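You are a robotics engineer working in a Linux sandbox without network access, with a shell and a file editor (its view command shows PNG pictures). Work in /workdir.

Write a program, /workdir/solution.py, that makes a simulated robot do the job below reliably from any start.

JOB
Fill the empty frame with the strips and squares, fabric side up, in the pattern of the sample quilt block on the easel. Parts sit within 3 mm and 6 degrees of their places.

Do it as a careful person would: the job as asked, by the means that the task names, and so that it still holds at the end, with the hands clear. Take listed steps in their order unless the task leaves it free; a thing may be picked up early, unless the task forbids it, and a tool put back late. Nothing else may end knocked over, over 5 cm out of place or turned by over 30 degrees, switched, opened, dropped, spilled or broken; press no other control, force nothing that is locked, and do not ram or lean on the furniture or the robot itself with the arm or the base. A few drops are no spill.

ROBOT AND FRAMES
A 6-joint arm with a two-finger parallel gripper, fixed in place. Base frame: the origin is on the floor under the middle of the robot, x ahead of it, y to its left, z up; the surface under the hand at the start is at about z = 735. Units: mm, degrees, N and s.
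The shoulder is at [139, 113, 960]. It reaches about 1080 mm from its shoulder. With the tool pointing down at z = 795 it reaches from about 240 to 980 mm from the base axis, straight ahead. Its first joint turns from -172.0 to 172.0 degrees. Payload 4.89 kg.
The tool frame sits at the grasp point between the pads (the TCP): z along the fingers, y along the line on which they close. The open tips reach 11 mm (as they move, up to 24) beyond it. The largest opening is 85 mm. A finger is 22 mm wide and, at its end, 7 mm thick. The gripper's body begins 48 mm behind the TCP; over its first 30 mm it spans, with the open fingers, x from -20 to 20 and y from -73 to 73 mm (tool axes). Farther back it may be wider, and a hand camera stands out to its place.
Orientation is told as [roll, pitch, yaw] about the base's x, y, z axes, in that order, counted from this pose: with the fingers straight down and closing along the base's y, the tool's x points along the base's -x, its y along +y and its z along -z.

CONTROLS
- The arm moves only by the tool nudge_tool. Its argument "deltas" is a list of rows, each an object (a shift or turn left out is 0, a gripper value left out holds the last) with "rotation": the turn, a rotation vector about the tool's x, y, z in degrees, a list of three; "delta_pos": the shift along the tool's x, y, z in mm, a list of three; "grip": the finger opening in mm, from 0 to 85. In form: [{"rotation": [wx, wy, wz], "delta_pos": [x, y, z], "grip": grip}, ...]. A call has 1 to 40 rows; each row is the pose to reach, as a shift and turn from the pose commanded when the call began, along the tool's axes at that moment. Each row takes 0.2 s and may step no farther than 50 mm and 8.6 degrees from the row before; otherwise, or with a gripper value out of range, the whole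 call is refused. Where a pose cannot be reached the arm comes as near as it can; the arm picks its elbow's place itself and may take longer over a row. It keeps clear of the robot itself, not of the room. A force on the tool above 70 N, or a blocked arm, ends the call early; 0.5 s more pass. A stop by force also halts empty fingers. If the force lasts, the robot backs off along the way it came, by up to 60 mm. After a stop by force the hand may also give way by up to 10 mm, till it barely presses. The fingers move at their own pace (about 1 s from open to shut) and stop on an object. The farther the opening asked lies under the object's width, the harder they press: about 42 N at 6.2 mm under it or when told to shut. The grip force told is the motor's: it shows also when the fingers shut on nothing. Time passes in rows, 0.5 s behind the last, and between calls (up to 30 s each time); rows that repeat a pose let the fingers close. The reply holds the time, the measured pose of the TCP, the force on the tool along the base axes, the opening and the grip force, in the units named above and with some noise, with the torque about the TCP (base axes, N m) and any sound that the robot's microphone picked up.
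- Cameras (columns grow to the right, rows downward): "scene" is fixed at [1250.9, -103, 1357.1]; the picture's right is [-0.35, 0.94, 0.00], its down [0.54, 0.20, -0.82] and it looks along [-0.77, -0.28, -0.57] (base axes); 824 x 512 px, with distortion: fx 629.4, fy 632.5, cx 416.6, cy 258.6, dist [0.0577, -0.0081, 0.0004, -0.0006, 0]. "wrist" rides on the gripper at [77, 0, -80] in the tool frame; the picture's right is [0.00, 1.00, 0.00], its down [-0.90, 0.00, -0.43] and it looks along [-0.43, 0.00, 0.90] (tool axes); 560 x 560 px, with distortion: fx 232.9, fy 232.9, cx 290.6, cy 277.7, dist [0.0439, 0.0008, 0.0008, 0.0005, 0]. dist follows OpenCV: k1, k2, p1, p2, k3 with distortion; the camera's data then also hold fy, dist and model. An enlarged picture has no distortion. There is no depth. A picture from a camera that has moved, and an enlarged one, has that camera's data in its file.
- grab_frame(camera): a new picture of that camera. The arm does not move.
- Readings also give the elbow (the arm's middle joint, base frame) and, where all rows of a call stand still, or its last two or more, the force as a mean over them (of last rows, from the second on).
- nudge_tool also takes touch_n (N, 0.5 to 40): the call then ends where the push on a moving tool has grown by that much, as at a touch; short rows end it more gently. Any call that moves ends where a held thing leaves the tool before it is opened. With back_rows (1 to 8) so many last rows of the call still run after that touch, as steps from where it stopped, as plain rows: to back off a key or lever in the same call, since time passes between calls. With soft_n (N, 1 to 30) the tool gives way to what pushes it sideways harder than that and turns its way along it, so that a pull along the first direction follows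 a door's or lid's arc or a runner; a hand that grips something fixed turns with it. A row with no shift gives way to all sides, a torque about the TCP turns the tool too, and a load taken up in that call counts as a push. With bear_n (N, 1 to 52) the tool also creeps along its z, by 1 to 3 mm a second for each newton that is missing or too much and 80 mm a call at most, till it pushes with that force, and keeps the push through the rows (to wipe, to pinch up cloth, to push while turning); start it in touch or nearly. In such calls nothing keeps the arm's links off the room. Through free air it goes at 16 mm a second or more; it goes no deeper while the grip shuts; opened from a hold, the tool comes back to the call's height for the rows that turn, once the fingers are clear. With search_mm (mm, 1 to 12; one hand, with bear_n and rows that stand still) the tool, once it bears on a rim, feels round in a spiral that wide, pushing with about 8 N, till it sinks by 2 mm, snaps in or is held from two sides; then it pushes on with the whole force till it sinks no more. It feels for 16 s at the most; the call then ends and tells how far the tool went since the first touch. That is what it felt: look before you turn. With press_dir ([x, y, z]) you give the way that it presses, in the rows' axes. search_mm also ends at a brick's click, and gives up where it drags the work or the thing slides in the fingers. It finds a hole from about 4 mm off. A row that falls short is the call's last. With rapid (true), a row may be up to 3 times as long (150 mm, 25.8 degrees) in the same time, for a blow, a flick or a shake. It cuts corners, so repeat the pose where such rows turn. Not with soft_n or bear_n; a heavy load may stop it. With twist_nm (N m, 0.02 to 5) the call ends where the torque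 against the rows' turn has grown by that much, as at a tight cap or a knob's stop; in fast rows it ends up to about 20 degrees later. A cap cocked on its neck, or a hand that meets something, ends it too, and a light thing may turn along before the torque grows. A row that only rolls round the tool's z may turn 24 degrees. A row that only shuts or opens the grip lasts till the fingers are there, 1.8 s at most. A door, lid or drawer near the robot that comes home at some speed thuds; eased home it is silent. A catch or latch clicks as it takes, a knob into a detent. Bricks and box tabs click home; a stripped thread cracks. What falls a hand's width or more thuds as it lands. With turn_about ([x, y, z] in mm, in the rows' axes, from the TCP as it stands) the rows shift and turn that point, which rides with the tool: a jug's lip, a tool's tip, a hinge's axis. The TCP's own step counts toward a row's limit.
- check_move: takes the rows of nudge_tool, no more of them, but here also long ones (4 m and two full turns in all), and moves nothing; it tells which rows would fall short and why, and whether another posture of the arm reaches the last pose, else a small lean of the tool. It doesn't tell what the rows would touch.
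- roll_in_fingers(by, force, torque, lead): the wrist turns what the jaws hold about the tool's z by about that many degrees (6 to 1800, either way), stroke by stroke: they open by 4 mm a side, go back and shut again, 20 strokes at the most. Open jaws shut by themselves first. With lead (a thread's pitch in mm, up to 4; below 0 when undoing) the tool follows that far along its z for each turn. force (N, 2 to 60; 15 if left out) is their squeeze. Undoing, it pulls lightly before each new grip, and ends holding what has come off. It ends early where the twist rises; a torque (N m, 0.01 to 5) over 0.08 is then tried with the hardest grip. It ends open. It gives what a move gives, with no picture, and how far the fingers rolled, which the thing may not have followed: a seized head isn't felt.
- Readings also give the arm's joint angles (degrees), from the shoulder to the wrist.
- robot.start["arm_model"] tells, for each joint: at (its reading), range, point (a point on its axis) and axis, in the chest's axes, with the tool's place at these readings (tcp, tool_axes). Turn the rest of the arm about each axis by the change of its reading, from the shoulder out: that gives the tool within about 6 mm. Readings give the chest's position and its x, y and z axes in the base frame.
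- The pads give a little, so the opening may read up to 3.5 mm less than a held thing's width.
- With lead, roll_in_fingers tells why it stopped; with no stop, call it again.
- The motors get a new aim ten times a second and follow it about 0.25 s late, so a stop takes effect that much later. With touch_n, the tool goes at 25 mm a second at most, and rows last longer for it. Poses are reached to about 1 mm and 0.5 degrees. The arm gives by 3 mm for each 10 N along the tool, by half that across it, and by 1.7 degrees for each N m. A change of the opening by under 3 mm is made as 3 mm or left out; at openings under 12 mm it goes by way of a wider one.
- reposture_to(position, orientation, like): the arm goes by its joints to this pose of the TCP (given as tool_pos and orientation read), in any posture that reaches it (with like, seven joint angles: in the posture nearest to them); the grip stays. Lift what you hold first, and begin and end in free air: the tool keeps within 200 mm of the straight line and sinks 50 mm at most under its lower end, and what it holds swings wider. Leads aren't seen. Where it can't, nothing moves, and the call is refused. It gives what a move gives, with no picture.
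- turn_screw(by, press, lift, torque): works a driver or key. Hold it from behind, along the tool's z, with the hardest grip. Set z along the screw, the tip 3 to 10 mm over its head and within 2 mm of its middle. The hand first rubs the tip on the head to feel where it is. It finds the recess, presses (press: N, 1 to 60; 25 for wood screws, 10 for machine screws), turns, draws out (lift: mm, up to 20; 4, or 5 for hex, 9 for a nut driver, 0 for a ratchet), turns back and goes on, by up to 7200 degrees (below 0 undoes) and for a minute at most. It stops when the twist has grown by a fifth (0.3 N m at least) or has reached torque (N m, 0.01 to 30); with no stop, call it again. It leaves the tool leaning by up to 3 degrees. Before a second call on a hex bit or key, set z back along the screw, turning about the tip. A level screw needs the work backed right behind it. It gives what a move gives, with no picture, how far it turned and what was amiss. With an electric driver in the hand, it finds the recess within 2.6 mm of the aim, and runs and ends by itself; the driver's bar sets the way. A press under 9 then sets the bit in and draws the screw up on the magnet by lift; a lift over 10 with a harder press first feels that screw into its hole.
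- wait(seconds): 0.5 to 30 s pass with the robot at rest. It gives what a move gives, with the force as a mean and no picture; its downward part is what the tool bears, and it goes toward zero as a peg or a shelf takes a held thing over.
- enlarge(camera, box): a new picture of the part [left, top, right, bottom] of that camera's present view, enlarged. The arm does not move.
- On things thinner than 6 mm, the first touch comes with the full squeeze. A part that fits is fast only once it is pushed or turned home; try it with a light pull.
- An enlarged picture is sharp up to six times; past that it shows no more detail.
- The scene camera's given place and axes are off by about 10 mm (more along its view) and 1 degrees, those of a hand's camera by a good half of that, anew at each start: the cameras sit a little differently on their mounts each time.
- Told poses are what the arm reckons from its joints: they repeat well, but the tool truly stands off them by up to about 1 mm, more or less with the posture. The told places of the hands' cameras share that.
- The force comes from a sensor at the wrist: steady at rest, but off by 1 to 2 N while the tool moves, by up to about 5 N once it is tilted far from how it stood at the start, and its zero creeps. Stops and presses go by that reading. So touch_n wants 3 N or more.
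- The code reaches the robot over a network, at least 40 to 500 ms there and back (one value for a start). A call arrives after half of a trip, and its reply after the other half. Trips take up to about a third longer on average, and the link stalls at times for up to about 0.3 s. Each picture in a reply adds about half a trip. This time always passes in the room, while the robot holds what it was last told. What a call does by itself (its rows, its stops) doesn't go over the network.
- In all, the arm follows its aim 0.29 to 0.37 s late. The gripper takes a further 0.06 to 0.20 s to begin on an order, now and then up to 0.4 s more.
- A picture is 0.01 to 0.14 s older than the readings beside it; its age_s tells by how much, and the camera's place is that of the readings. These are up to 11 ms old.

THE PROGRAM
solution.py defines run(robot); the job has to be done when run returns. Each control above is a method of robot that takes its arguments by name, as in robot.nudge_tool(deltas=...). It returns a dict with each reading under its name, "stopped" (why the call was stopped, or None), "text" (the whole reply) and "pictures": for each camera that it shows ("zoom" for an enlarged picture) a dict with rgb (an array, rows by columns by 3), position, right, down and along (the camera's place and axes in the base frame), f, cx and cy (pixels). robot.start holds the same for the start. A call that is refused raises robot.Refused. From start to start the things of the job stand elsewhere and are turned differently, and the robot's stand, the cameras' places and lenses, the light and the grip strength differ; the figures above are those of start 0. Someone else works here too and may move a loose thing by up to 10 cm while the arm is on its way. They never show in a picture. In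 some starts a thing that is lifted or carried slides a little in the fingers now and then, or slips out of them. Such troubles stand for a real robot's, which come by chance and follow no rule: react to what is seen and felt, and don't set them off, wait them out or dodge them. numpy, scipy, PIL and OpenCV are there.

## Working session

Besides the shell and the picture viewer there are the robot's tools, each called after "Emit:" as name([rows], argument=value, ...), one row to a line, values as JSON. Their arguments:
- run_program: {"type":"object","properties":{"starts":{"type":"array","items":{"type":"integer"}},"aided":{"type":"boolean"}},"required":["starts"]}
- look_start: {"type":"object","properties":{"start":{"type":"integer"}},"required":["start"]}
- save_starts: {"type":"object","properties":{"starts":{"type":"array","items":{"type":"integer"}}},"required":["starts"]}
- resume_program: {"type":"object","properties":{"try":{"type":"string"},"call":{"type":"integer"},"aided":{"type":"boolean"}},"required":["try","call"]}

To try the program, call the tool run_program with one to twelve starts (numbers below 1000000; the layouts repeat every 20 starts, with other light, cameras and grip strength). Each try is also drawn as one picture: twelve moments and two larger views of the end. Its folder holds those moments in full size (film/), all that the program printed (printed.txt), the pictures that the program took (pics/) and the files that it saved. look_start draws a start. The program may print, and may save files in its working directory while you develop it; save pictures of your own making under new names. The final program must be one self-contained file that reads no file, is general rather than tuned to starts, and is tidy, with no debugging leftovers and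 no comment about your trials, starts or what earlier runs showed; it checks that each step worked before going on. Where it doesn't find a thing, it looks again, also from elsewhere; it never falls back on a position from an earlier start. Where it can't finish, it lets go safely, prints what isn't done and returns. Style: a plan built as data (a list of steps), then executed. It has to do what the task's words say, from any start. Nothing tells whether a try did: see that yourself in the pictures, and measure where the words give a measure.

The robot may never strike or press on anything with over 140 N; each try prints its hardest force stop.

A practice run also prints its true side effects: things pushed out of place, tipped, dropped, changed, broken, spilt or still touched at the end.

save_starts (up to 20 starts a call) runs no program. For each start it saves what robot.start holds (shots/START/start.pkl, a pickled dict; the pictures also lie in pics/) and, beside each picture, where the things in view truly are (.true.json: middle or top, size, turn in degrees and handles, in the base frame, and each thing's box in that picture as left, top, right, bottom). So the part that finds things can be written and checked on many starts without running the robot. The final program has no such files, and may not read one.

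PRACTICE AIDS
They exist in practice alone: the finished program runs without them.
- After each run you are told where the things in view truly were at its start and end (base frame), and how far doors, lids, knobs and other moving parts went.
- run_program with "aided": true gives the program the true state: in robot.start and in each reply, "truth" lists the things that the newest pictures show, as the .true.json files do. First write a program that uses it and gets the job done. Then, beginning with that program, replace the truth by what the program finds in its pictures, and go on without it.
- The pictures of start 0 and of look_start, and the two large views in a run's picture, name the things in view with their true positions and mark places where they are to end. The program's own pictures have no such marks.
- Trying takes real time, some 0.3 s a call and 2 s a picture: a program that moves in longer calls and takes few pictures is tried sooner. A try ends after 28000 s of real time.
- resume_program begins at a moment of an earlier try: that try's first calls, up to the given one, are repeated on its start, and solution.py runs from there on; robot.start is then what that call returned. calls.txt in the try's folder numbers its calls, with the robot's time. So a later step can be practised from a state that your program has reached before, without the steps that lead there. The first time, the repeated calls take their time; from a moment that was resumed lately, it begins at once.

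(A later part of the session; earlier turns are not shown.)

View /workdir/runs/014_start26/film.png

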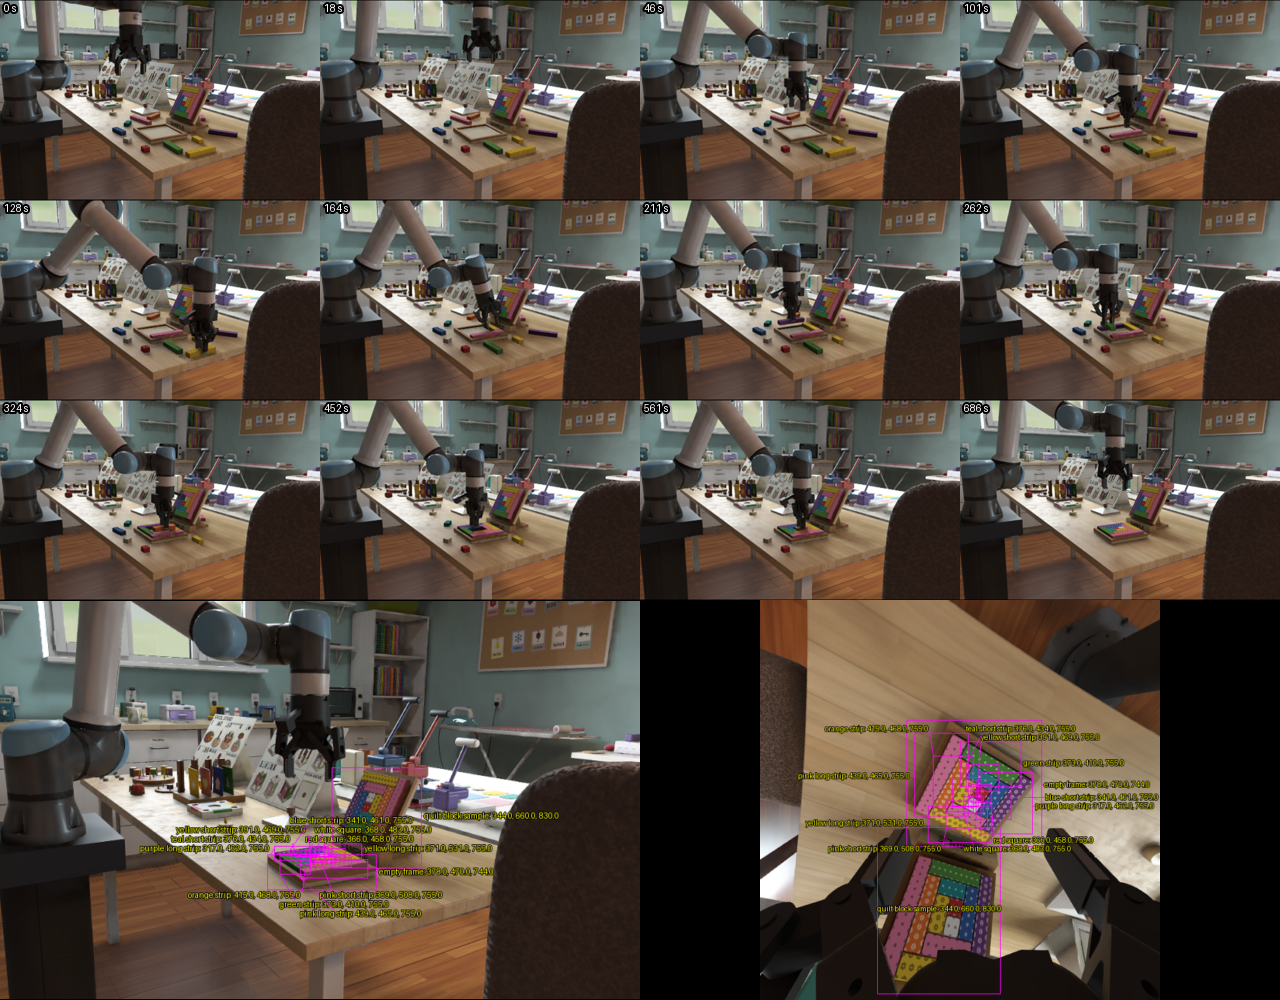

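```bash
cd /workdir && cat build.sh && wc -l src/* && cat src/a_head.py src/b_vision.py
```

```text
#!/bin/bash
cd /workdir
python3 - "$@" <<'P'
import sys,glob
s='\n\n'.join(open(f).read().rstrip('\n')+'\n' for f in sorted(glob.glob('src/*.py')))
for extra in sys.argv[1:]: s+=open(f'dev/{extra}.py').read()
open('solution.py','w').write(s)
compile(s,'solution.py','exec')
P
  143 src/a_head.py
  361 src/b_vision.py
  210 src/c_search.py
  189 src/d_arm.py
  700 src/e_job.py
 1603 total
"""Fill the empty frame with the strips and squares in the pattern of the sample block."""
import heapq
from dataclasses import dataclass
from itertools import product

import cv2
import numpy as np
from scipy.ndimage import gaussian_filter1d
from scipy.optimize import least_squares
from scipy.spatial.transform import Rotation

# The kit, in mm.
CELL = 24.0
GRID = 6
PIECE_H = 18.0
BEVEL = 1.0
FRAME_OUT = 84.5
FRAME_IN = 72.5
FRAME_BEVEL = 1.5
FLOOR_H = 11.0
WALL_H = 19.0
SAMPLE_H = 122.0
SAMPLE_SLOPE = 60.0
TABLE_Z = 735.0
KIT = [("red", 1), ("white", 1), ("yellow", 2), ("teal", 2), ("blue", 3), ("pink", 3),
       ("orange", 4), ("green", 4), ("purple", 5), ("yellow", 5), ("pink", 6)]

# Tints are (log R/G, log G/B), counted from the tint of the table top.
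TABLE_TINT = np.array([0.21, 0.32])
TINTS = {"red": (1.0, -0.31), "white": (-0.15, -0.26), "yellow": (0.02, 0.88),
         "teal": (-1.17, -0.29), "blue": (-0.57, -0.74), "pink": (0.36, -0.50),
         "orange": (0.44, 0.43), "green": (-0.64, 0.49), "purple": (0.29, -0.78),
         "wood": (0.15, 0.18)}
SHADED_TINTS = {"pink": (0.42, -0.28), "blue": (-0.32, -0.5), "teal": (-0.85, -0.1), "purple": (0.3, -0.5)}
COLOURS = sorted({colour for colour, _ in KIT})

# A face is fabric if the motifs of a print cover more than this share of it.
PRINTED = 0.025

UP = np.array([0.0, 0.0, 1.0])


def wrap(angle, period=360.0):
    return (angle + period / 2) % period - period / 2


def heading(yaw):
    return np.array([np.cos(np.radians(yaw)), np.sin(np.radians(yaw)), 0.0])


def bearing(vector):
    return np.degrees(np.arctan2(vector[1], vector[0]))


class Pose:
    """A place and a set of axes."""

    def __init__(self, pos, axes):
        self.pos, self.axes = np.array(pos, float), np.array(axes, float)

    @staticmethod
    def at(x=0.0, y=0.0, z=0.0, yaw=0.0, pitch=0.0, roll=0.0):
        return Pose([x, y, z], Rotation.from_euler("xyz", [roll, pitch, yaw], degrees=True).as_matrix())

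    def __mul__(self, other):
        return Pose(self.out(other.pos), self.axes @ other.axes)

    def inverse(self):
        return Pose(-self.pos @ self.axes, self.axes.T)

    def out(self, points):
        return np.asarray(points) @ self.axes.T + self.pos

    def into(self, points):
        return (np.asarray(points) - self.pos) @ self.axes

    def shifted(self, shift):
        return Pose(self.pos + shift, self.axes)

    @property
    def yaw(self):
        return bearing(self.axes[:, 0])

    @property
    def tilt(self):
        return np.degrees(np.arccos(np.clip(self.axes[2, 2], -1, 1)))


@dataclass
class Box:
    """A block that stands on the origin of its pose."""
    pose: Pose
    length: float
    width: float
    height: float
    colour: str = None

    def corners(self, margin=0.0):
        x, y = self.length / 2 + margin, self.width / 2 + margin
        return self.pose.out(list(product((-x, x), (-y, y), (0, self.height))))

    def crossed(self, eye, points):
        """Whether the block lies between the eye and each of the points."""
        start = self.pose.into(eye)
        way = self.pose.into(points) - start
        way = np.where(np.abs(way) < 1e-9, 1e-9, way)
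        corner = np.array([self.length / 2, self.width / 2, self.height]) - (BEVEL / 2, BEVEL / 2, BEVEL)
        low, high = (corner * (-1, -1, 0) - start) / way, (corner - start) / way
        enter, leave = np.minimum(low, high).max(-1), np.maximum(low, high).min(-1)
        return (enter < leave) & (enter < 1) & (leave > 0)

    def distance(self, points):
        local = self.pose.into(points) - UP * self.height / 2
        over = np.abs(local) - np.array([self.length, self.width, self.height]) / 2
        return np.linalg.norm(np.maximum(over, 0), axis=-1) + np.minimum(over.max(-1), 0)



@dataclass
class Easel:
    """The easel, by the point on the table under the middle of the sample, with x to the viewer's right."""
    pose: Pose
    HALF_WIDTH = 85.0
    PROFILE = np.array([(-49, 0), (-49, 46), (-37, 60), (36, 185), (51, 191), (68, 182), (104, 0)], float)

    @property
    def face(self):
        return self.pose * Pose.at(z=SAMPLE_H, roll=SAMPLE_SLOPE)

    def planes(self):
        edges = np.diff(self.PROFILE, axis=0)
        normals = np.c_[np.zeros(len(edges)), -edges[:, 1], edges[:, 0]] / np.hypot(*edges.T)[:, None]
        return normals, np.sum(normals[:, 1:] * self.PROFILE[:-1], 1)

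    def distance(self, points):
        local = self.pose.into(points)
        normals, limits = self.planes()
        over = np.stack([np.abs(local[..., 0]) - self.HALF_WIDTH, (local @ normals.T - limits).max(-1)], -1)
        return np.linalg.norm(np.maximum(over, 0), axis=-1) + np.minimum(over.max(-1), 0)

    def boxes(self):
        """The board and the foot, as far as they block a view."""
        return [Box(self.face * Pose.at(z=-30), 176, 176, 32), Box(self.pose * Pose.at(y=-20), 176, 64, 48)]
def tint_of(rgb):
    """Tint and log brightness of colours."""
    log = np.log(rgb + 4.0)
    return np.stack([log[..., 0] - log[..., 1], log[..., 1] - log[..., 2], log.mean(-1)], -1)


def table_tint(rgb):
    """The commonest wood-like tint in the middle of a picture."""
    rows, cols = rgb.shape[:2]
    part = cv2.blur(rgb[rows // 8:rows * 7 // 8, cols // 6:cols * 5 // 6].astype(np.float32), (5, 5))
    tints = tint_of(part[::3, ::3]).reshape(-1, 3)
    tints = tints[tints[:, 2] > np.percentile(tints[:, 2], 45), :2]
    mode = TABLE_TINT
    for reach in (0.2, 0.12, 0.08, 0.05, 0.05, 0.04):
        near = np.linalg.norm(tints - mode, axis=1) < reach
        if near.any():
            mode = np.median(tints[near], axis=0)
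    return mode


def likeness(tints, colour):
    """About 1 where the tint is that of the colour, lit or shaded; 0 on the table and on unlike colours."""
    levels = []
    for x, y in {TINTS[colour], SHADED_TINTS.get(colour, TINTS[colour])}:
        size = float(np.hypot(x, y))
        along = (tints[..., 0] * x + tints[..., 1] * y) / size ** 2
        across = np.abs(tints[..., 0] * y - tints[..., 1] * x) / size
        off = np.maximum(across - 0.07 - 0.2 * size * np.maximum(along, 0), 0) / (0.3 * size + 0.05)
        if colour in ("wood", "white"):
            off = off + np.maximum(along - 2.2, 0)
        levels.append(np.minimum(along, 1) - off)
    return np.clip(np.max(levels, axis=0), -0.3, 1)


def alike_boxes(boxes, colour):
    return [box for box in boxes if box.colour and likeness(np.array(TINTS[box.colour]), colour) > 0.45]


def mismatches(tints):
    """For each colour of the kit, how much farther it lies from the tints than the nearest one does."""
    apart = np.array([np.linalg.norm(tints[..., :2] - TINTS[colour], axis=-1) for colour in COLOURS])
    return dict(zip(COLOURS, apart - apart.min(0)))


class View:
    """A picture with its camera; mount is the correction to the camera's told place."""

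    def __init__(self, picture, tint, mount=None, blockers=()):
        self.rgb = np.asarray(picture["rgb"], np.float32)
        left, _, right = np.linalg.svd(np.array([picture[k] for k in ("right", "down", "along")]).T)
        self.told = Pose(picture["position"], left @ right)
        self.focal = np.array([picture["f"], picture.get("fy", picture["f"])])
        self.centre = np.array([picture["cx"], picture["cy"]])
        self.dist = picture.get("dist", np.zeros(5))
        self.tint = np.r_[tint, 0].astype(np.float32)
        self.blockers = list(blockers)
        self.remount(np.zeros(6) if mount is None else mount)

    def remount(self, mount):
        self.camera = self.told * Pose.at(*mount)

    def project(self, points):
        local = self.camera.into(points)
        depth = np.maximum(local[..., 2], 1e-3)
        x, y = np.clip(local[..., 0] / depth, -3, 3), np.clip(local[..., 1] / depth, -3, 3)
        k1, k2, p1, p2, k3 = self.dist
        r2 = x * x + y * y
        gain = 1 + np.minimum(r2, 3) * (k1 + np.minimum(r2, 3) * (k2 + np.minimum(r2, 3) * k3))
        return np.stack([x * gain + 2 * p1 * x * y + p2 * (r2 + 2 * x * x),
                         y * gain + 2 * p2 * x * y + p1 * (r2 + 2 * y * y)], -1) * self.focal + self.centre

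    def colours(self, points):
        """The colours at a two-dimensional array of points, and which of them are in the picture."""
        pixels = self.project(points).astype(np.float32)
        inside = ((pixels >= 0) & (pixels <= np.array(self.rgb.shape[1::-1]) - 1)).all(-1)
        return cv2.remap(self.rgb, pixels, None, cv2.INTER_LINEAR, borderMode=cv2.BORDER_REPLICATE), inside

    def grain(self, point):
        """The size of a pixel at the point, in mm."""
        return np.linalg.norm(point - self.camera.pos) / self.focal[0]

    def tints(self, rgb):
        return tint_of(rgb) - self.tint

    def hidden(self, points, boxes=()):
        hidden = np.zeros(points.shape[:-1], bool)
        for box in [*self.blockers, *boxes]:
            hidden |= box.crossed(self.camera.pos, points)
        return hidden

    def plan(self, middle, reach, step, boxes=()):
        """Tints on a level square round the middle (rows along y), and where they are valid."""
        ticks = np.arange(-reach, reach + step / 2, step)
        points = middle + np.stack([*np.meshgrid(ticks, ticks), np.zeros((len(ticks),) * 2)], -1)
        rgb, inside = self.colours(points)
        return self.tints(cv2.GaussianBlur(rgb, (0, 0), 0.7)), inside & ~self.hidden(points, boxes)


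@dataclass
class Ring:
    """Four edges round a pose, facing out (1) or in (-1), with the cross-sections (offset, height) they may show.

    Inside lies the named colour or, with None, a plain face that is told by its own colour.
    """
    colour: str
    halves: tuple
    sections: list
    facing: int = 1
    pose: Pose = Pose.at()

    def edges(self, eye):
        """The outline as seen from the eye: (side, middle, direction, outward normal, half length) each."""
        eye = self.pose.into(eye)
        for side in range(4):
            normal, half = heading(90 * side), self.halves[side % 2]

            def slope(corner):
                return self.facing * (half + corner[0] - eye @ normal) / max(eye[2] - corner[1], 1)

            for offset, z in {max(section, key=slope) for section in self.sections}:
                yield (side, self.pose.out(normal * (half + offset) + UP * z), self.pose.axes @ heading(90 * side + 90),
                       self.pose.axes @ normal * self.facing, self.halves[1 - side % 2])


def piece_size(cells):
    return cells * CELL, CELL, PIECE_H


def box_shape(colour, size, pose=Pose.at()):
    """The outline of a piece; the sides of a white one look white only where they are lit."""
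    length, width, height = size
    top = [(0, height - BEVEL), (-BEVEL, height)]
    return [Ring(colour, (length / 2, width / 2), [top + [(0, BEVEL)]] + [top] * (colour == "white"), 1, pose)]


def top_shape(colour, cells, pose):
    return [Ring(colour, (cells * CELL / 2, CELL / 2), [[(-BEVEL / 2, PIECE_H - BEVEL / 2)]], 1, pose)]


def frame_shape():
    return [Ring(None, (FRAME_OUT,) * 2, [[(0, WALL_H)]]),
            Ring("wood", (FRAME_IN,) * 2, [[(0, FLOOR_H), (0, WALL_H - FRAME_BEVEL)]], -1)]


@dataclass
class Marks:
    """Outline points found in a view: their rays in the camera's axes and their edges on the shape."""
    rays: np.ndarray
    points: np.ndarray
    directions: np.ndarray
    normals: np.ndarray
    edge: np.ndarray
    sought: np.ndarray
    lengthwise: np.ndarray

    def misses(self, camera, pose):
        """How far each ray passes outside its edge, in mm."""
        local = pose.inverse() * camera
        across = np.cross(self.rays @ local.axes.T, self.directions)
        across /= np.linalg.norm(across, axis=1, keepdims=True)
        across *= np.sign(np.sum(across * self.normals, 1, keepdims=True))
        return np.sum((local.pos - self.points) * across, 1)


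def colour_ends(rgb, tints, colour, offsets):
    """For each line of samples, the offset where the colour ends and whether that is clear."""
    if colour is None:
        apart = (tints - tints[:, :4].mean(1, keepdims=True)) * np.array([2.5, 2.5, 1.0])
        level = -np.tanh(np.linalg.norm(apart, axis=-1) / 0.35)
    elif colour == "white":
        level = 0.5 * likeness(tints, colour) + tints[..., 2]
    else:
        level = likeness(tints, colour)
    fall = -gaussian_filter1d(level, 2.0, axis=1, order=1) * 5
    weighed = fall * np.exp(-0.5 * (offsets / offsets[-1]) ** 2)
    rows, best = np.arange(len(rgb)), weighed[:, 5:-5].argmax(1) + 5
    clear = (fall[rows, best] > 0.15) & (fall[rows, best] >= 0.97 * np.maximum(fall[rows, best - 1], fall[rows, best + 1]))
    sharp = np.linalg.norm(gaussian_filter1d(rgb, 1.2, axis=1, order=1), axis=-1)
    best += np.array([sharp[rows, best + k] for k in range(-2, 3)]).argmax(0) - 2
    before, peak, after = (sharp[rows, best + k] for k in (-1, 0, 1))
    between = np.clip((before - after) / np.minimum(2 * (before - 2 * peak + after), -1e-6), -0.5, 0.5)
    return offsets[best] + between * (offsets[1] - offsets[0]), clear


def find_marks(view, shape, pose, reach, boxes=()):
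    """Look along the outline, within reach of it, for the places where the shape's colour ends."""
    eye = pose.into(view.camera.pos)
    found, sought, lengthwise = [], np.zeros(4 * len(shape), int), np.zeros(4 * len(shape), bool)
    for index, ring in enumerate(shape):
        alike = alike_boxes(boxes, ring.colour) if ring.colour else []
        for side, middle, direction, normal, half in ring.edges(eye):
            step = max(view.grain(pose.out(middle)) / 2, reach / 30)
            offsets = np.arange(-int(reach / step) - 6, int(reach / step) + 7) * step
            span = half - min(3 + reach / 2, half / 2)
            points = middle + np.linspace(-span, span, int(np.clip(span, 8, 40)))[:, None] * direction
            comb = offsets[:, None] * normal + np.linspace(-1, 1, 5)[:, None, None] * direction
            rgb, inside = view.colours(pose.out(points[:, None] + comb.reshape(-1, 3)))
            rgb = rgb.reshape(len(points), 5, -1, 3).mean(1)
            offset, clear = colour_ends(rgb, view.tints(rgb), ring.colour, offsets)
            visible = inside.all(1) & ~view.hidden(pose.out(points + UP * 0.6), boxes)
            if ring.colour is None:
                visible &= ~view.hidden(pose.out(points + offsets[0] * normal + UP * 0.6), boxes)
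            for box in alike:
                beside = pose.out(points + (reach + 1) * normal)
                visible &= ~box.crossed(view.camera.pos, 2 * beside - view.camera.pos)
            rays = view.camera.into(pose.out(points + offset[:, None] * normal))
            edge = 4 * index + side
            found += [(rays[i], points[i], direction, normal, edge) for i in np.flatnonzero(visible & clear)]
            sought[edge], lengthwise[edge] = max(sought[edge], visible.sum()), abs(direction[0]) > 0.7
    columns = [np.array([f[k] for f in found]).reshape(-1, 3) for k in range(4)]
    return Marks(*columns, np.array([f[4] for f in found], int), sought, lengthwise)


def soften(misses, scale):
    """Residuals whose squares add up to a loss that discounts outliers."""
    return np.sign(misses) * np.sqrt(np.log1p((misses / scale) ** 2))


@dataclass
class Fit:
    """A fitted pose; for each edge of the shape, how many marks were sought and how many lie on it."""
    pose: Pose
    hits: np.ndarray
    sought: np.ndarray
    lengthwise: np.ndarray

    @property
    def share(self):
        return self.hits.sum() / max(self.sought.sum(), 1)

    @property
    def fixed(self):
        """Whether most of the outline was found, along both of the shape's axes."""
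        return all(self.hits[way].sum() >= max(4, 0.35 * self.sought[way].sum())
                   for way in (self.lengthwise, ~self.lengthwise))

    @property
    def whole(self):
        """Whether something was found and no edge that should show is missing."""
        return self.hits.sum() >= 4 and np.all((self.hits >= 0.2 * self.sought) | (self.sought < 6))

    @property
    def sound(self):
        return self.fixed and self.whole


def fit_shape(views, shape, pose, slack, reaches, boxes=()):
    """Move the pose till the outline matches; slack says how freely in x, y, z, yaw, pitch and roll."""
    slack = np.array(slack, float)
    free = slack > 0

    def moved(values):
        change = np.zeros(6)
        change[free] = values
        return pose * Pose.at(*change)

    values, grain = np.zeros(free.sum()), max(view.grain(pose.pos) for view in views)
    for reach in reaches:
        marks = [find_marks(view, shape, moved(values), reach, boxes) for view in views]

        def residuals(trial):
            there = moved(trial)
            misses = [m.misses(view.camera, there) for m, view in zip(marks, views)]
            return np.r_[soften(np.concatenate(misses), max(reach / 5, grain)), trial / slack[free]]

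        values = least_squares(residuals, values, method="lm", max_nfev=80).x
    pose, hits = moved(values), 0
    for m, view in zip(marks, views):
        close = np.abs(m.misses(view.camera, pose)) < max(reaches[-1] / 2.5, 1.2 * grain)
        hits = hits + np.minimum(np.bincount(m.edge[close], minlength=len(m.sought)), m.sought)
    return Fit(pose, hits, sum(m.sought for m in marks), marks[0].lengthwise)


def band_means(image, valid, angle, step):
    """Turn a plan by the angle; gives a function for means over rectangles, and the map back."""
    size = len(image)
    turn = cv2.getRotationMatrix2D(((size - 1) / 2,) * 2, float(angle), 1.0)
    both = cv2.warpAffine(np.dstack([image * valid, valid]).astype(np.float32), turn, (size, size))
    filtered = {}

    def mean(x, y, length, width, unseen):
        key = (int(length / step) | 1, int(width / step) | 1)
        if key not in filtered:
            filtered[key] = cv2.blur(both, key, borderType=cv2.BORDER_CONSTANT)
        moved = np.roll(filtered[key], (-round(y / step), -round(x / step)), (0, 1))
        return moved[..., 0] + (1 - moved[..., 1]) * unseen

    return mean


def best_places(score_at, angles, middle, reach, step, count, apart):
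    """The best (score, pose) pairs, some way apart, of a score that is given on turned plans."""
    peaks = []
    for angle in angles:
        score = score_at(angle)
        for _ in range(count):
            row, col = np.unravel_index(score.argmax(), score.shape)
            peaks.append((float(score[row, col]), Pose.at(*middle, angle) * Pose.at(col * step - reach, row * step - reach)))
            cv2.circle(score, (int(col), int(row)), int(apart / step), -9.0, -1)
    kept = []
    for score, pose in sorted(peaks, key=lambda peak: -peak[0]):
        if all(np.linalg.norm(pose.pos - other.pos) > apart for _, other in kept):
            kept.append((score, pose))
    return kept[:count]


def search_frame(view, middle, reach, contents=()):
    """The likeliest (score, pose) of the frame near a point on the table; contents are the boxes laid in it."""
    step, wall = 2.0, (FRAME_IN + FRAME_OUT) / 2
    tints, valid = view.plan(middle + UP * (WALL_H - 2), reach, step)
    wood = np.clip(likeness(tints, "wood"), 0, 1)
    tints, valid_tops = view.plan(middle + UP * (FLOOR_H + PIECE_H), reach, step)
    tops = [np.clip(likeness(tints, box.colour), 0, 1) for box in contents]

    def score_at(angle):
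        mean = band_means(wood, valid, angle, step)
        sides = []
        for x, y in ((1, 0), (0, 1), (-1, 0), (0, -1)):
            size = (6, 130) if x else (130, 6)
            inner, band, outer = (mean(x * r, y * r, *size, 0.3) for r in (wall - 16, wall, wall + 16))
            sides.append(band - (inner + outer) / 2)
        parts = [(np.mean(sides, 0) + np.min(sides, 0)) / 2]
        for box, top in zip(contents, tops):
            size = np.abs(box.pose.axes @ (box.length, box.width, 0))[:2]
            parts.append(band_means(top, valid_tops, angle, step)(*box.pose.pos[:2], *size, 0.5))
        return np.mean(parts, 0)

    return best_places(score_at, np.arange(0, 360 if contents else 90, 3), middle, reach, step, 1, 50)[0]


def calibrate(views, frame):
    """The hand camera's mount, the frame's pose and the worst view's share of hits, from views at several yaws."""
    rim, values = frame_shape()[:1], np.zeros(11)
    slack = np.array([6, 6, 10, 0.3, 1, 1, 30, 30, 10, 0.3, 0.3])

    def moved(trial):
        return frame * Pose.at(trial[6], trial[7], 0, *trial[8:])

    def misses(trial):
        return [m.misses(view.told * Pose.at(*trial[:6]), moved(trial)) for m, view in zip(marks, views)]

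    def solve(scale):
        return least_squares(lambda trial: np.r_[soften(np.concatenate(misses(trial)), scale),
                                                 trial / slack * 0.1 / scale], values, method="lm").x

    marks = []
    for view in views:
        pose = search_frame(view, frame.pos, 140)[1]
        pose = pose * Pose.at(yaw=90 * round((frame.yaw - pose.yaw) / 90))
        pose = fit_shape([view], frame_shape()[1:], pose, (9, 9, 12, 2, 0.3, 0.3), (8, 5, 3)).pose
        pose = fit_shape([view], frame_shape(), pose, (9, 9, 12, 2, 1, 1), (3, 2, 1.5)).pose
        marks.append(find_marks(view, rim, pose, 1.5))
    for scale in (20, 3, 0.6):
        values = solve(scale)
    for reach in (3, 1.5):
        for view in views:
            view.remount(values[:6])
        marks = [find_marks(view, rim, moved(values), reach) for view in views]
        values = solve(reach / 5)
    share = min(np.sum(np.abs(miss) < 1.0) / max(m.sought.sum(), 1) for miss, m in zip(misses(values), marks))
    return values[:6], moved(values), share
```

```bash
cd /workdir && cat src/c_search.py src/d_arm.py
```

```text
def likeness_plans(views, middle, reach, step, heights, colours, boxes=()):
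    """For each colour, how well it fills all the heights over a level square; and where that was seen."""
    totals, count = dict.fromkeys(colours, 0.0), 0
    for view in views:
        tints, valid = zip(*(view.plan(middle + UP * height, reach, step, boxes) for height in heights))
        valid = np.all(valid, axis=0)
        count = count + valid
        for colour in colours:
            levels = [cv2.GaussianBlur(np.clip(likeness(t, colour), 0, 1), (0, 0), 2.5 / step) for t in tints]
            totals[colour] += valid * np.min(levels, axis=0)
    return {colour: (total / np.maximum(count, 1)).astype(np.float32) for colour, total in totals.items()}, count > 0


def footprints(plan, valid, middle, reach, step, length, width, count):
    """The likeliest (score, pose) pairs of a rectangle of this size on a plan."""
    def score_at(angle):
        mean = band_means(plan, valid, angle, step)
        ends = [mean(x * (length / 2 + 8), 0, 6, width - 6, 0.4) for x in (-1, 1)]
        sides = [mean(0, y * (width / 2 + 8), length - 6, 6, 0.4) for y in (-1, 1)]
        parts = [mean(x * (length - CELL) / 2, 0, CELL - 4, width - 4, 0.3) for x in (-1, 1)]
        inside = (mean(0, 0, length - 3, width - 3, 0.3) + np.minimum(*parts)) / 2
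        return inside - 0.55 * (np.maximum(*ends) + np.maximum(*sides))

    turns = np.arange(0, 90 if length == width else 180, np.clip(500 / length, 4, 10))
    return best_places(score_at, turns, middle, reach, step, count, CELL)


def face_points(pose, length, width, step):
    xs, ys = (np.linspace(-size / 2, size / 2, int(size / step)) for size in (length, width))
    return pose.out(np.stack([*np.meshgrid(xs, ys), np.zeros((len(ys), len(xs)))], -1))


def face_tints(views, pose, length, width, boxes=()):
    """The tints that the views show on a rectangle round the pose."""
    points, tints = face_points(pose, length, width, 1.5), []
    for view in views:
        rgb, inside = view.colours(points)
        tints.append(view.tints(rgb)[inside & ~view.hidden(points, boxes)])
    return np.concatenate(tints)


def has_colour(views, pose, colour, cells, boxes=()):
    tints = face_tints(views, pose * Pose.at(z=PIECE_H), cells * CELL - 6, CELL - 8, boxes)
    return len(tints) > 20 and mismatches(np.median(tints, axis=0))[colour] < 0.06


def print_share(views, pose, cells, boxes=()):
    """How much of the piece's fabric side shows the small motifs of a print; PRINTED if it is out of sight."""
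    face = pose * Pose.at(z=PIECE_H)
    points, marked = face_points(face, cells * CELL - 5, CELL - 5, 0.5), []
    for view in views:
        eye = face.into(view.camera.pos)
        if eye[2] > 0.25 * np.linalg.norm(eye):
            rgb, inside = view.colours(points)
            rgb = cv2.GaussianBlur(rgb, (0, 0), 1.0)
            ground = cv2.medianBlur(rgb.astype(np.uint8), 19)
            contrast = np.abs(np.log((rgb + 10) / (ground + 10.0))).max(-1)
            marked += list(contrast[inside & ~view.hidden(points, boxes)] > 0.13)
    return np.mean(marked) if len(marked) > 600 else PRINTED


def search_pieces(views, kinds, middle, reach, boxes=()):
    """For each (colour, cells) the best match on the level of the middle, or None."""
    step, found = 2.5, []
    colours = {colour for colour, _ in kinds}
    plans, valid = likeness_plans(views, middle, reach, step, (4, PIECE_H - 1), colours, boxes)
    for colour, cells in kinds:
        fits = []
        for score, pose in footprints(plans[colour], valid, middle, reach, step, cells * CELL, CELL, 4):
            if score > 0.2:
                fit = fit_shape(views, box_shape(colour, piece_size(cells)), pose, (5, 5, 0, 8, 0, 0), (6, 4, 3), boxes)
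                if fit.fixed and has_colour(views, fit.pose, colour, cells, boxes):
                    fits.append((score + fit.share + 0.5 * fit.sound, fit))
        found.append(max(fits, key=lambda pair: pair[0])[1] if fits else None)
    return found


def search_fallen(views, colour, cells, middle, reach, boxes):
    """Rough poses of the middle of a piece that may lie on other things, the likeliest first."""
    step, guesses = 2.5, []
    for height in (9, 19, 29, 39):
        level = middle + UP * height
        plans, valid = likeness_plans(views, level, reach, step, (-3, 4), [colour], boxes)
        guesses += footprints(plans[colour], valid, level, reach, step, cells * CELL, CELL, 3)
    known = [box for box in boxes if box.colour == colour]
    return [pose for score, pose in sorted(guesses, key=lambda guess: -guess[0])
            if score > 0.12 and all(box.distance(pose.pos) > 3 for box in known)]


def fit_fallen(views, colour, cells, middle, boxes):
    """The pose of a piece near the middle that may lie tilted, on its side or upside down; or None."""
    leans = [(0, 0), (0, 30), (0, -30)] + [(sign * 60 / (cells + 1), 0) for sign in (1, -1)]
    stands = [(CELL, PIECE_H, 0, (0, 180)), (PIECE_H, CELL, 0, (90, -90))] + [(PIECE_H, CELL, 90, (90, -90))] * (cells == 1)
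    results = []
    for guess in search_fallen(views, colour, cells, middle, cells * CELL / 2 + 50, boxes)[:3]:
        for (width, height, turn, rolls), lean in product(stands, leans):
            start = guess * Pose.at(0, 0, 0, turn, *lean) * Pose.at(z=-height / 2)
            shape = box_shape(colour, (cells * CELL, width, height))
            fit = fit_shape(views, shape, start, (8, 8, 8, 15, 15, 15), (9, 6, 3, 1.5), boxes)
            if fit.fixed and fit.pose.tilt < 55:
                poses = [fit.pose * Pose.at(z=height / 2, roll=roll) * Pose.at(z=-PIECE_H / 2) for roll in rolls]
                printed, pose = max(((print_share(views, pose, cells, boxes), pose) for pose in poses), key=lambda pair: pair[0])
                results.append((fit.share + 0.1 * (printed > PRINTED), pose))
        score, pose = max(results, key=lambda result: result[0], default=(0, None))
        if score > 0.9:
            break
    return pose if results and score > 0.55 else None


class Clutter:
    """Whatever is neither bare table nor one of the known boxes, as a level map."""
    REACH, STEP, HEIGHT = 600.0, 5.0, 60.0

    def __init__(self, views, middle, boxes):
        bare = seen = 0
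        for view in views:
            tints, valid = view.plan(middle, self.REACH, self.STEP, boxes)
            bare, seen = bare + valid * (np.linalg.norm(tints[..., :2], axis=-1) < 0.16), seen + valid
        free = bare > 0.5 * seen
        points = face_points(Pose.at(*middle), 2 * self.REACH, 2 * self.REACH, 2 * self.REACH / (len(free) + 0.5))
        for box in boxes:
            free |= box.distance(points) < 10
        free = cv2.morphologyEx(free.astype(np.uint8), cv2.MORPH_CLOSE, np.ones((3, 3), np.uint8))
        self.middle, self.gaps = middle, cv2.distanceTransform(free, cv2.DIST_L2, 3) * self.STEP

    def distance(self, points):
        local = points - self.middle
        index = np.clip(np.round((local[..., :2] + self.REACH) / self.STEP), 0, len(self.gaps) - 1).astype(int)
        return np.maximum(self.gaps[index[..., 1], index[..., 0]], local[..., 2] - self.HEIGHT)


def cell_middles():
    ticks = (np.arange(GRID) - (GRID - 1) / 2) * CELL
    return np.stack([*np.meshgrid(ticks, ticks), np.zeros((GRID, GRID))], -1)


def search_easel(views, middle, reach, step, yaws):
    """The (score, easel) whose square best shows the colours of the kit in their amounts, and none round it."""
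    amounts = 4 * np.array([sum(cells for name, cells in KIT if name == colour) for colour in COLOURS])
    unlike_wood = np.array([colour not in ("orange", "red", "white") for colour in COLOURS], np.float32)
    ticks = (np.arange(2 * GRID + 2) - GRID - 0.5) * CELL / 2
    points = Easel(Pose.at()).face.out(np.stack([*np.meshgrid(ticks, ticks), np.zeros((len(ticks),) * 2)], -1))
    margin, inner, outer = int(130 / step), [], []
    for row in points:
        total, count = 0, 0
        for view in views:
            tints, valid = view.plan(middle + UP * row[0, 2], reach + margin * step, step)
            levels = [valid * (mismatch == 0) * (likeness(tints, colour) > 0.5)
                      for colour, mismatch in mismatches(tints).items()]
            total, count = total + np.dstack(levels).astype(np.float32), count + valid.astype(np.float32)
        inner.append(cv2.GaussianBlur(total / np.maximum(count, 1)[..., None], (0, 0), 3 / step))
        outer.append(inner[-1] @ unlike_wood)
    size, peaks = len(inner[0]) - 2 * margin, []
    for yaw in yaws:
        counts = spill = 0
        shifts = np.round(Pose.at(yaw=yaw).out(points) / step).astype(int) + margin
        for row, col in np.ndindex(len(ticks), len(ticks)):
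            x, y, _ = shifts[row, col]
            if {row, col} & {0, len(ticks) - 1}:
                spill = spill + outer[row][y:y + size, x:x + size]
            else:
                counts = counts + inner[row][y:y + size, x:x + size]
        score = (np.minimum(counts, amounts).sum(-1) - spill) / amounts.sum()
        y, x = np.unravel_index(score.argmax(), score.shape)
        peaks.append((score[y, x], Easel(Pose.at(*middle, yaw).shifted([x * step - reach, y * step - reach, 0]))))
    return max(peaks, key=lambda peak: peak[0])


def cell_mismatches(view, face):
    """The mismatches of the cells of a block with this top face, and which cells were seen."""
    patches = [face_tints([view], face * Pose.at(*middle), 15, 15) for middle in cell_middles().reshape(-1, 3)]
    tints = np.array([np.median(patch, axis=0) if len(patch) else np.zeros(3) for patch in patches])
    seen = np.array([len(patch) > 40 for patch in patches])
    return mismatches(tints.reshape(GRID, GRID, 3)), seen.reshape(GRID, GRID)


def tile(costs, taken=frozenset(), left=tuple(KIT)):
    """The cheapest way to cover the free cells with the pieces left: (cost, [(colour, cells)]), or None."""
    if not left:
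        return 0.0, []
    row, col = min(set(np.ndindex(GRID, GRID)) - taken)
    options = []
    for index, (colour, count) in enumerate(left):
        for cells in {tuple((row + k * down, col + k * (1 - down)) for k in range(count)) for down in (0, 1)}:
            if max(cells[-1]) < GRID and taken.isdisjoint(cells):
                values = [costs[colour][cell] for cell in cells]
                rest = max(values) < 0.2 and tile(costs, taken | set(cells), left[:index] + left[index + 1:])
                if rest:
                    options.append((sum(values) + rest[0], [(colour, cells)] + rest[1]))
    return min(options, key=lambda option: option[0]) if options else None


def block_pose(cells, z):
    """The pose of a piece that covers these cells, counted from the middle of the block."""
    x, y, _ = np.mean([cell_middles()[cell] for cell in cells], axis=0)
    return Pose.at(x, y, z, 90.0 if cells[0][0] != cells[-1][0] else 0.0)


def read_sample(view, easel):
    """The easel's place and the sample's pieces as (colour, cells), or None if they are not clear."""
    easel = search_easel([view], easel.pose.pos, 80, 4.0, bearing(view.camera.pos - easel.pose.pos) + np.arange(20, 161, 3.5))[1]
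    for _ in range(2):
        costs, seen = cell_mismatches(view, easel.face)
        tiling = seen.all() and tile(costs)
        if not tiling:
            return None
        shape = [ring for colour, cells in tiling[1] if colour != "white" for ring in
                 top_shape(colour, len(cells), Easel(Pose.at()).face * block_pose(cells, -PIECE_H))]
        easel = Easel(fit_shape([view], shape, easel.pose, (8, 8, 0, 5, 0, 0), (6, 4, 2)).pose)
    return easel, tiling[1]
class Trouble(Exception):
    """A step did not work."""


def tip_depth(opening):
    """How far the fingertips reach beyond the grasp point."""
    return float(np.interp(opening, (0, 24, 45, 65, 85), (24.3, 24.1, 21.8, 17.5, 11.0)))


def hand_boxes(hand, opening):
    """The parts of the gripper that block the hand camera's view."""
    tip, half = tip_depth(opening), opening / 2
    boxes = [Box(hand * Pose.at(z=46), 45, 150, 60)]
    for side in (-1, 1):
        boxes += [Box(hand * Pose.at(0, side * (half + 4.5), -tip - 1), 25, 11, 41),
                  Box(hand * Pose.at(0, side * (half + 21), 30 - tip), 40, 42, 70)]
    return boxes


def hand_balls(opening):
    """Balls (x, y, z, radius) that cover the hand, with x away from its camera and z up from the grasp point."""
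    tip, half = tip_depth(opening), opening / 2
    pad = [(x, half + 3.5, z - tip, 4) for x in (-7.5, 0, 7.5) for z in (3.5, 12, 22)]
    links = [(half + 7, 10 - tip, 4.5), (half + 8, 20 - tip, 5), (half + 9, 37 - tip, 7), (half + 26, 51 - tip, 8),
             (half / 2 + 43, 61 - tip / 2, 8), (60, 72, 9)]
    finger = pad + [(x, *link) for link in links for x in (-6, 6)]
    balls = [(x, side * y, z, radius) for x, y, z, radius in finger for side in (-1, 1)]
    balls += [(0, y, 72, 28) for y in (-20, 20)] + [(0, 0, z, 42) for z in range(100, 221, 20)]
    return np.array(balls + [(-50, 0, 95, 22), (-84, 0, 90, 30)], float)


def box_balls(box):
    """Balls that cover a strip."""
    count = int(box.length / 12) + 1
    line = np.linspace(12 - box.length / 2, box.length / 2 - 12, count)[:, None] * heading(0) + UP * box.height / 2
    return np.c_[box.pose.out(line), np.full(count, 14.0)]


def stance_of(pose, yaw):
    """A pose as (x, y, z, yaw, pitch, roll), wound to lie near the given yaw."""
    angles = Rotation.from_matrix(pose.axes).as_euler("xyz", degrees=True)[::-1]
    return np.r_[pose.pos, yaw + wrap(angles[0] - yaw), angles[1:]]


def shifted(stance, shift):
    return stance + np.r_[shift, 0, 0, 0]


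def raised(stance, height):
    return shifted(stance, UP * height)


def backed(stance, distance):
    """The stance drawn back along the fingers."""
    return shifted(stance, Pose.at(*stance).axes[:, 2] * distance)


def spaced(stances, step, turn=8.0):
    """Stances along the way, after the first, no farther apart than step (mm) and turn (degrees)."""
    rows = []
    for start, end in zip(stances, stances[1:]):
        change = end - start
        count = max(np.linalg.norm(change[:3]) / step, np.abs(change[3:]).sum() / turn, 1)
        rows += list(np.linspace(start, end, int(np.ceil(count)) + 1)[1:])
    return np.array(rows)


class Arm:
    """Moves the hand through stances; their yaw is not wrapped, so that the wrist is never wound too far."""
    TOOL_AXES = np.diag([-1.0, 1.0, -1.0])
    STRETCH, SIDE_STEP, WRIST_LINK, HAND_LINK, WINDING = 808.0, 134.3, 100.0, 242.0, 162.0

    def __init__(self, robot):
        self.robot, self.reading = robot, robot.start
        self.base = np.array(robot.start["chest position"]) + robot.start["arm_model"]["point"][0]
        self.aim = self.stance

    @property
    def pose(self):
        return Pose.at(*self.reading["tool_pos"], *self.reading["orientation"][::-1])

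    @property
    def stance(self):
        joints = self.reading["joint angles"]
        return stance_of(self.pose, joints[0] - joints[-1])

    @property
    def opening(self):
        return self.reading["opening"]

    def swing(self, points):
        """The angle of the first joint with the wrist at these points."""
        x, y = np.moveaxis(np.asarray(points)[..., :2] - self.base[:2], -1, 0)
        return np.degrees(np.arctan2(y, x) - np.arcsin(np.minimum(self.SIDE_STEP / np.hypot(x, y), 1)))

    def windings(self, pose):
        """The stances that give this pose."""
        stance = stance_of(pose, self.swing(pose.pos))
        return stance + np.outer((0, -360, 360), np.eye(6)[3])

    def survey(self, stances, balls, obstacles):
        """For each stance, whether it is in reach, and the gap between the robot and the obstacles."""
        axes = Rotation.from_euler("xyz", stances[:, :2:-1], degrees=True).as_matrix()
        wrist = stances[:, :3] + self.HAND_LINK * axes[:, :, 2]
        swing = self.swing(wrist)
        side = np.c_[-np.sin(np.radians(swing)), np.cos(np.radians(swing)), np.zeros(len(swing))]
        link = np.cross(side, axes[:, :, 2])
        bend = wrist - self.WRIST_LINK * link / np.linalg.norm(link, axis=1, keepdims=True)
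        forearm = bend - self.SIDE_STEP * side
        reached = ((np.linalg.norm(forearm - self.base, axis=1) < self.STRETCH)
                   & (np.linalg.norm((wrist - self.base)[:, :2], axis=1) > 250)
                   & (np.abs(swing - stances[:, 3]) < self.WINDING))
        joints = np.stack([wrist, bend, (bend + forearm) / 2, forearm], 1)
        points = np.concatenate([stances[:, None, :3] + balls[:, :3] @ axes.transpose(0, 2, 1), joints], 1)
        radii = np.r_[balls[:, 3], np.full(4, 55.0)]
        gaps = [(obstacle.distance(points) - radii).min(1) for obstacle in obstacles]
        return reached, np.min([np.full(len(stances), np.inf), *gaps], axis=0)

    def route(self, goal, balls, obstacles, vias, climb):
        """The shortest clear way to the goal, by the given points; climb is the extra cost of each mm of height."""
        ends = np.array([self.aim, goal])
        margin = min(20.0, self.survey(ends, balls, obstacles)[1].min() - 1.5)
        angles = {(yaw, *lean) for yaw, *leans in ends[:, 3:] for lean in (leans, (0, 0))}
        nodes = np.array([(*via, *angle) for via in vias for angle in angles])
        reached, gaps = self.survey(nodes, balls, obstacles)
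        nodes = np.r_[ends, nodes[reached & (gaps > margin)]]
        apart = np.linalg.norm((nodes[:, None] - nodes) * (1, 1, 1, 0.7, 2, 2), axis=-1)
        costs = 10 + apart * (1 + climb * np.maximum((nodes[:, None, 2] + nodes[:, 2]) / 2 - ends[:, 2].min(), 0))
        queue, done = [(0.0, 0.0, [0])], set()
        while queue:
            _, cost, way = heapq.heappop(queue)
            if way[-1] in done:
                continue
            if len(way) > 1:
                reached, gaps = self.survey(spaced(nodes[way[-2:]], 10, 5), balls, obstacles)
                if not reached[2:].all() or gaps.min() < margin:
                    continue
            if way[-1] == 1:
                return list(nodes[way[1:]])
            done.add(way[-1])
            for node in set(range(len(nodes))) - done:
                further = cost + costs[way[-1], node]
                heapq.heappush(queue, (further + apart[node, 1], further, way + [node]))
        raise Trouble("there is no clear way for the arm")

    def move(self, *stances, step=40.0, grip=None, touch=None):
        """Go through the stances; False if the arm was stopped on the way."""
        rows = spaced([self.aim, *stances, stances[-1]], step)
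        options = {} if touch is None else {"touch_n": touch}
        for first in range(0, len(rows), 40):
            part, origin = rows[first:first + 40], Pose.at(*self.aim)
            deltas = []
            for row in part:
                change = origin.inverse() * Pose.at(*row)
                turn = Rotation.from_matrix(change.axes).as_rotvec(degrees=True)
                deltas.append({"delta_pos": (self.TOOL_AXES @ change.pos).tolist(),
                               "rotation": (self.TOOL_AXES @ turn).tolist(),
                               **({} if grip is None else {"grip": float(grip)})})
            self.reading = self.robot.nudge_tool(deltas=deltas, **options)
            if self.reading["stopped"]:
                self.resume(spaced([self.aim, *part], 0.2, 0.2))
                return False
            self.aim = part[-1]
        if np.abs(self.stance - self.aim).max() > 3.5 + 0.4 * np.linalg.norm(self.reading["ft_force"]):
            self.aim = self.stance
            raise Trouble("the arm fell short of its aim")
        return True

    def resume(self, way):
        """Take up the aim where the hand was stopped on its way."""
        misses = np.linalg.norm(way - self.stance, axis=1)
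        self.aim = way[misses.argmin()] if misses.min() < 1.5 else self.stance

    def go(self, *stances, **options):
        if not self.move(*stances, **options):
            raise Trouble(f"the arm was stopped: {self.reading['stopped']}")

    def settle(self, stance):
        """Go to the stance, and take out what the readings show to be left over."""
        self.go(stance, step=8)
        for _ in range(4):
            miss = (stance - self.stance) * (1, 1, 0, 1, 0, 0)
            if np.linalg.norm(miss) < 0.6:
                break
            self.go(self.aim + 0.6 * miss)

    def grip(self, opening):
        still = {"delta_pos": [0.0, 0.0, 0.0], "rotation": [0.0, 0.0, 0.0], "grip": float(opening)}
        self.reading = self.robot.nudge_tool(deltas=[still] * 3)
```

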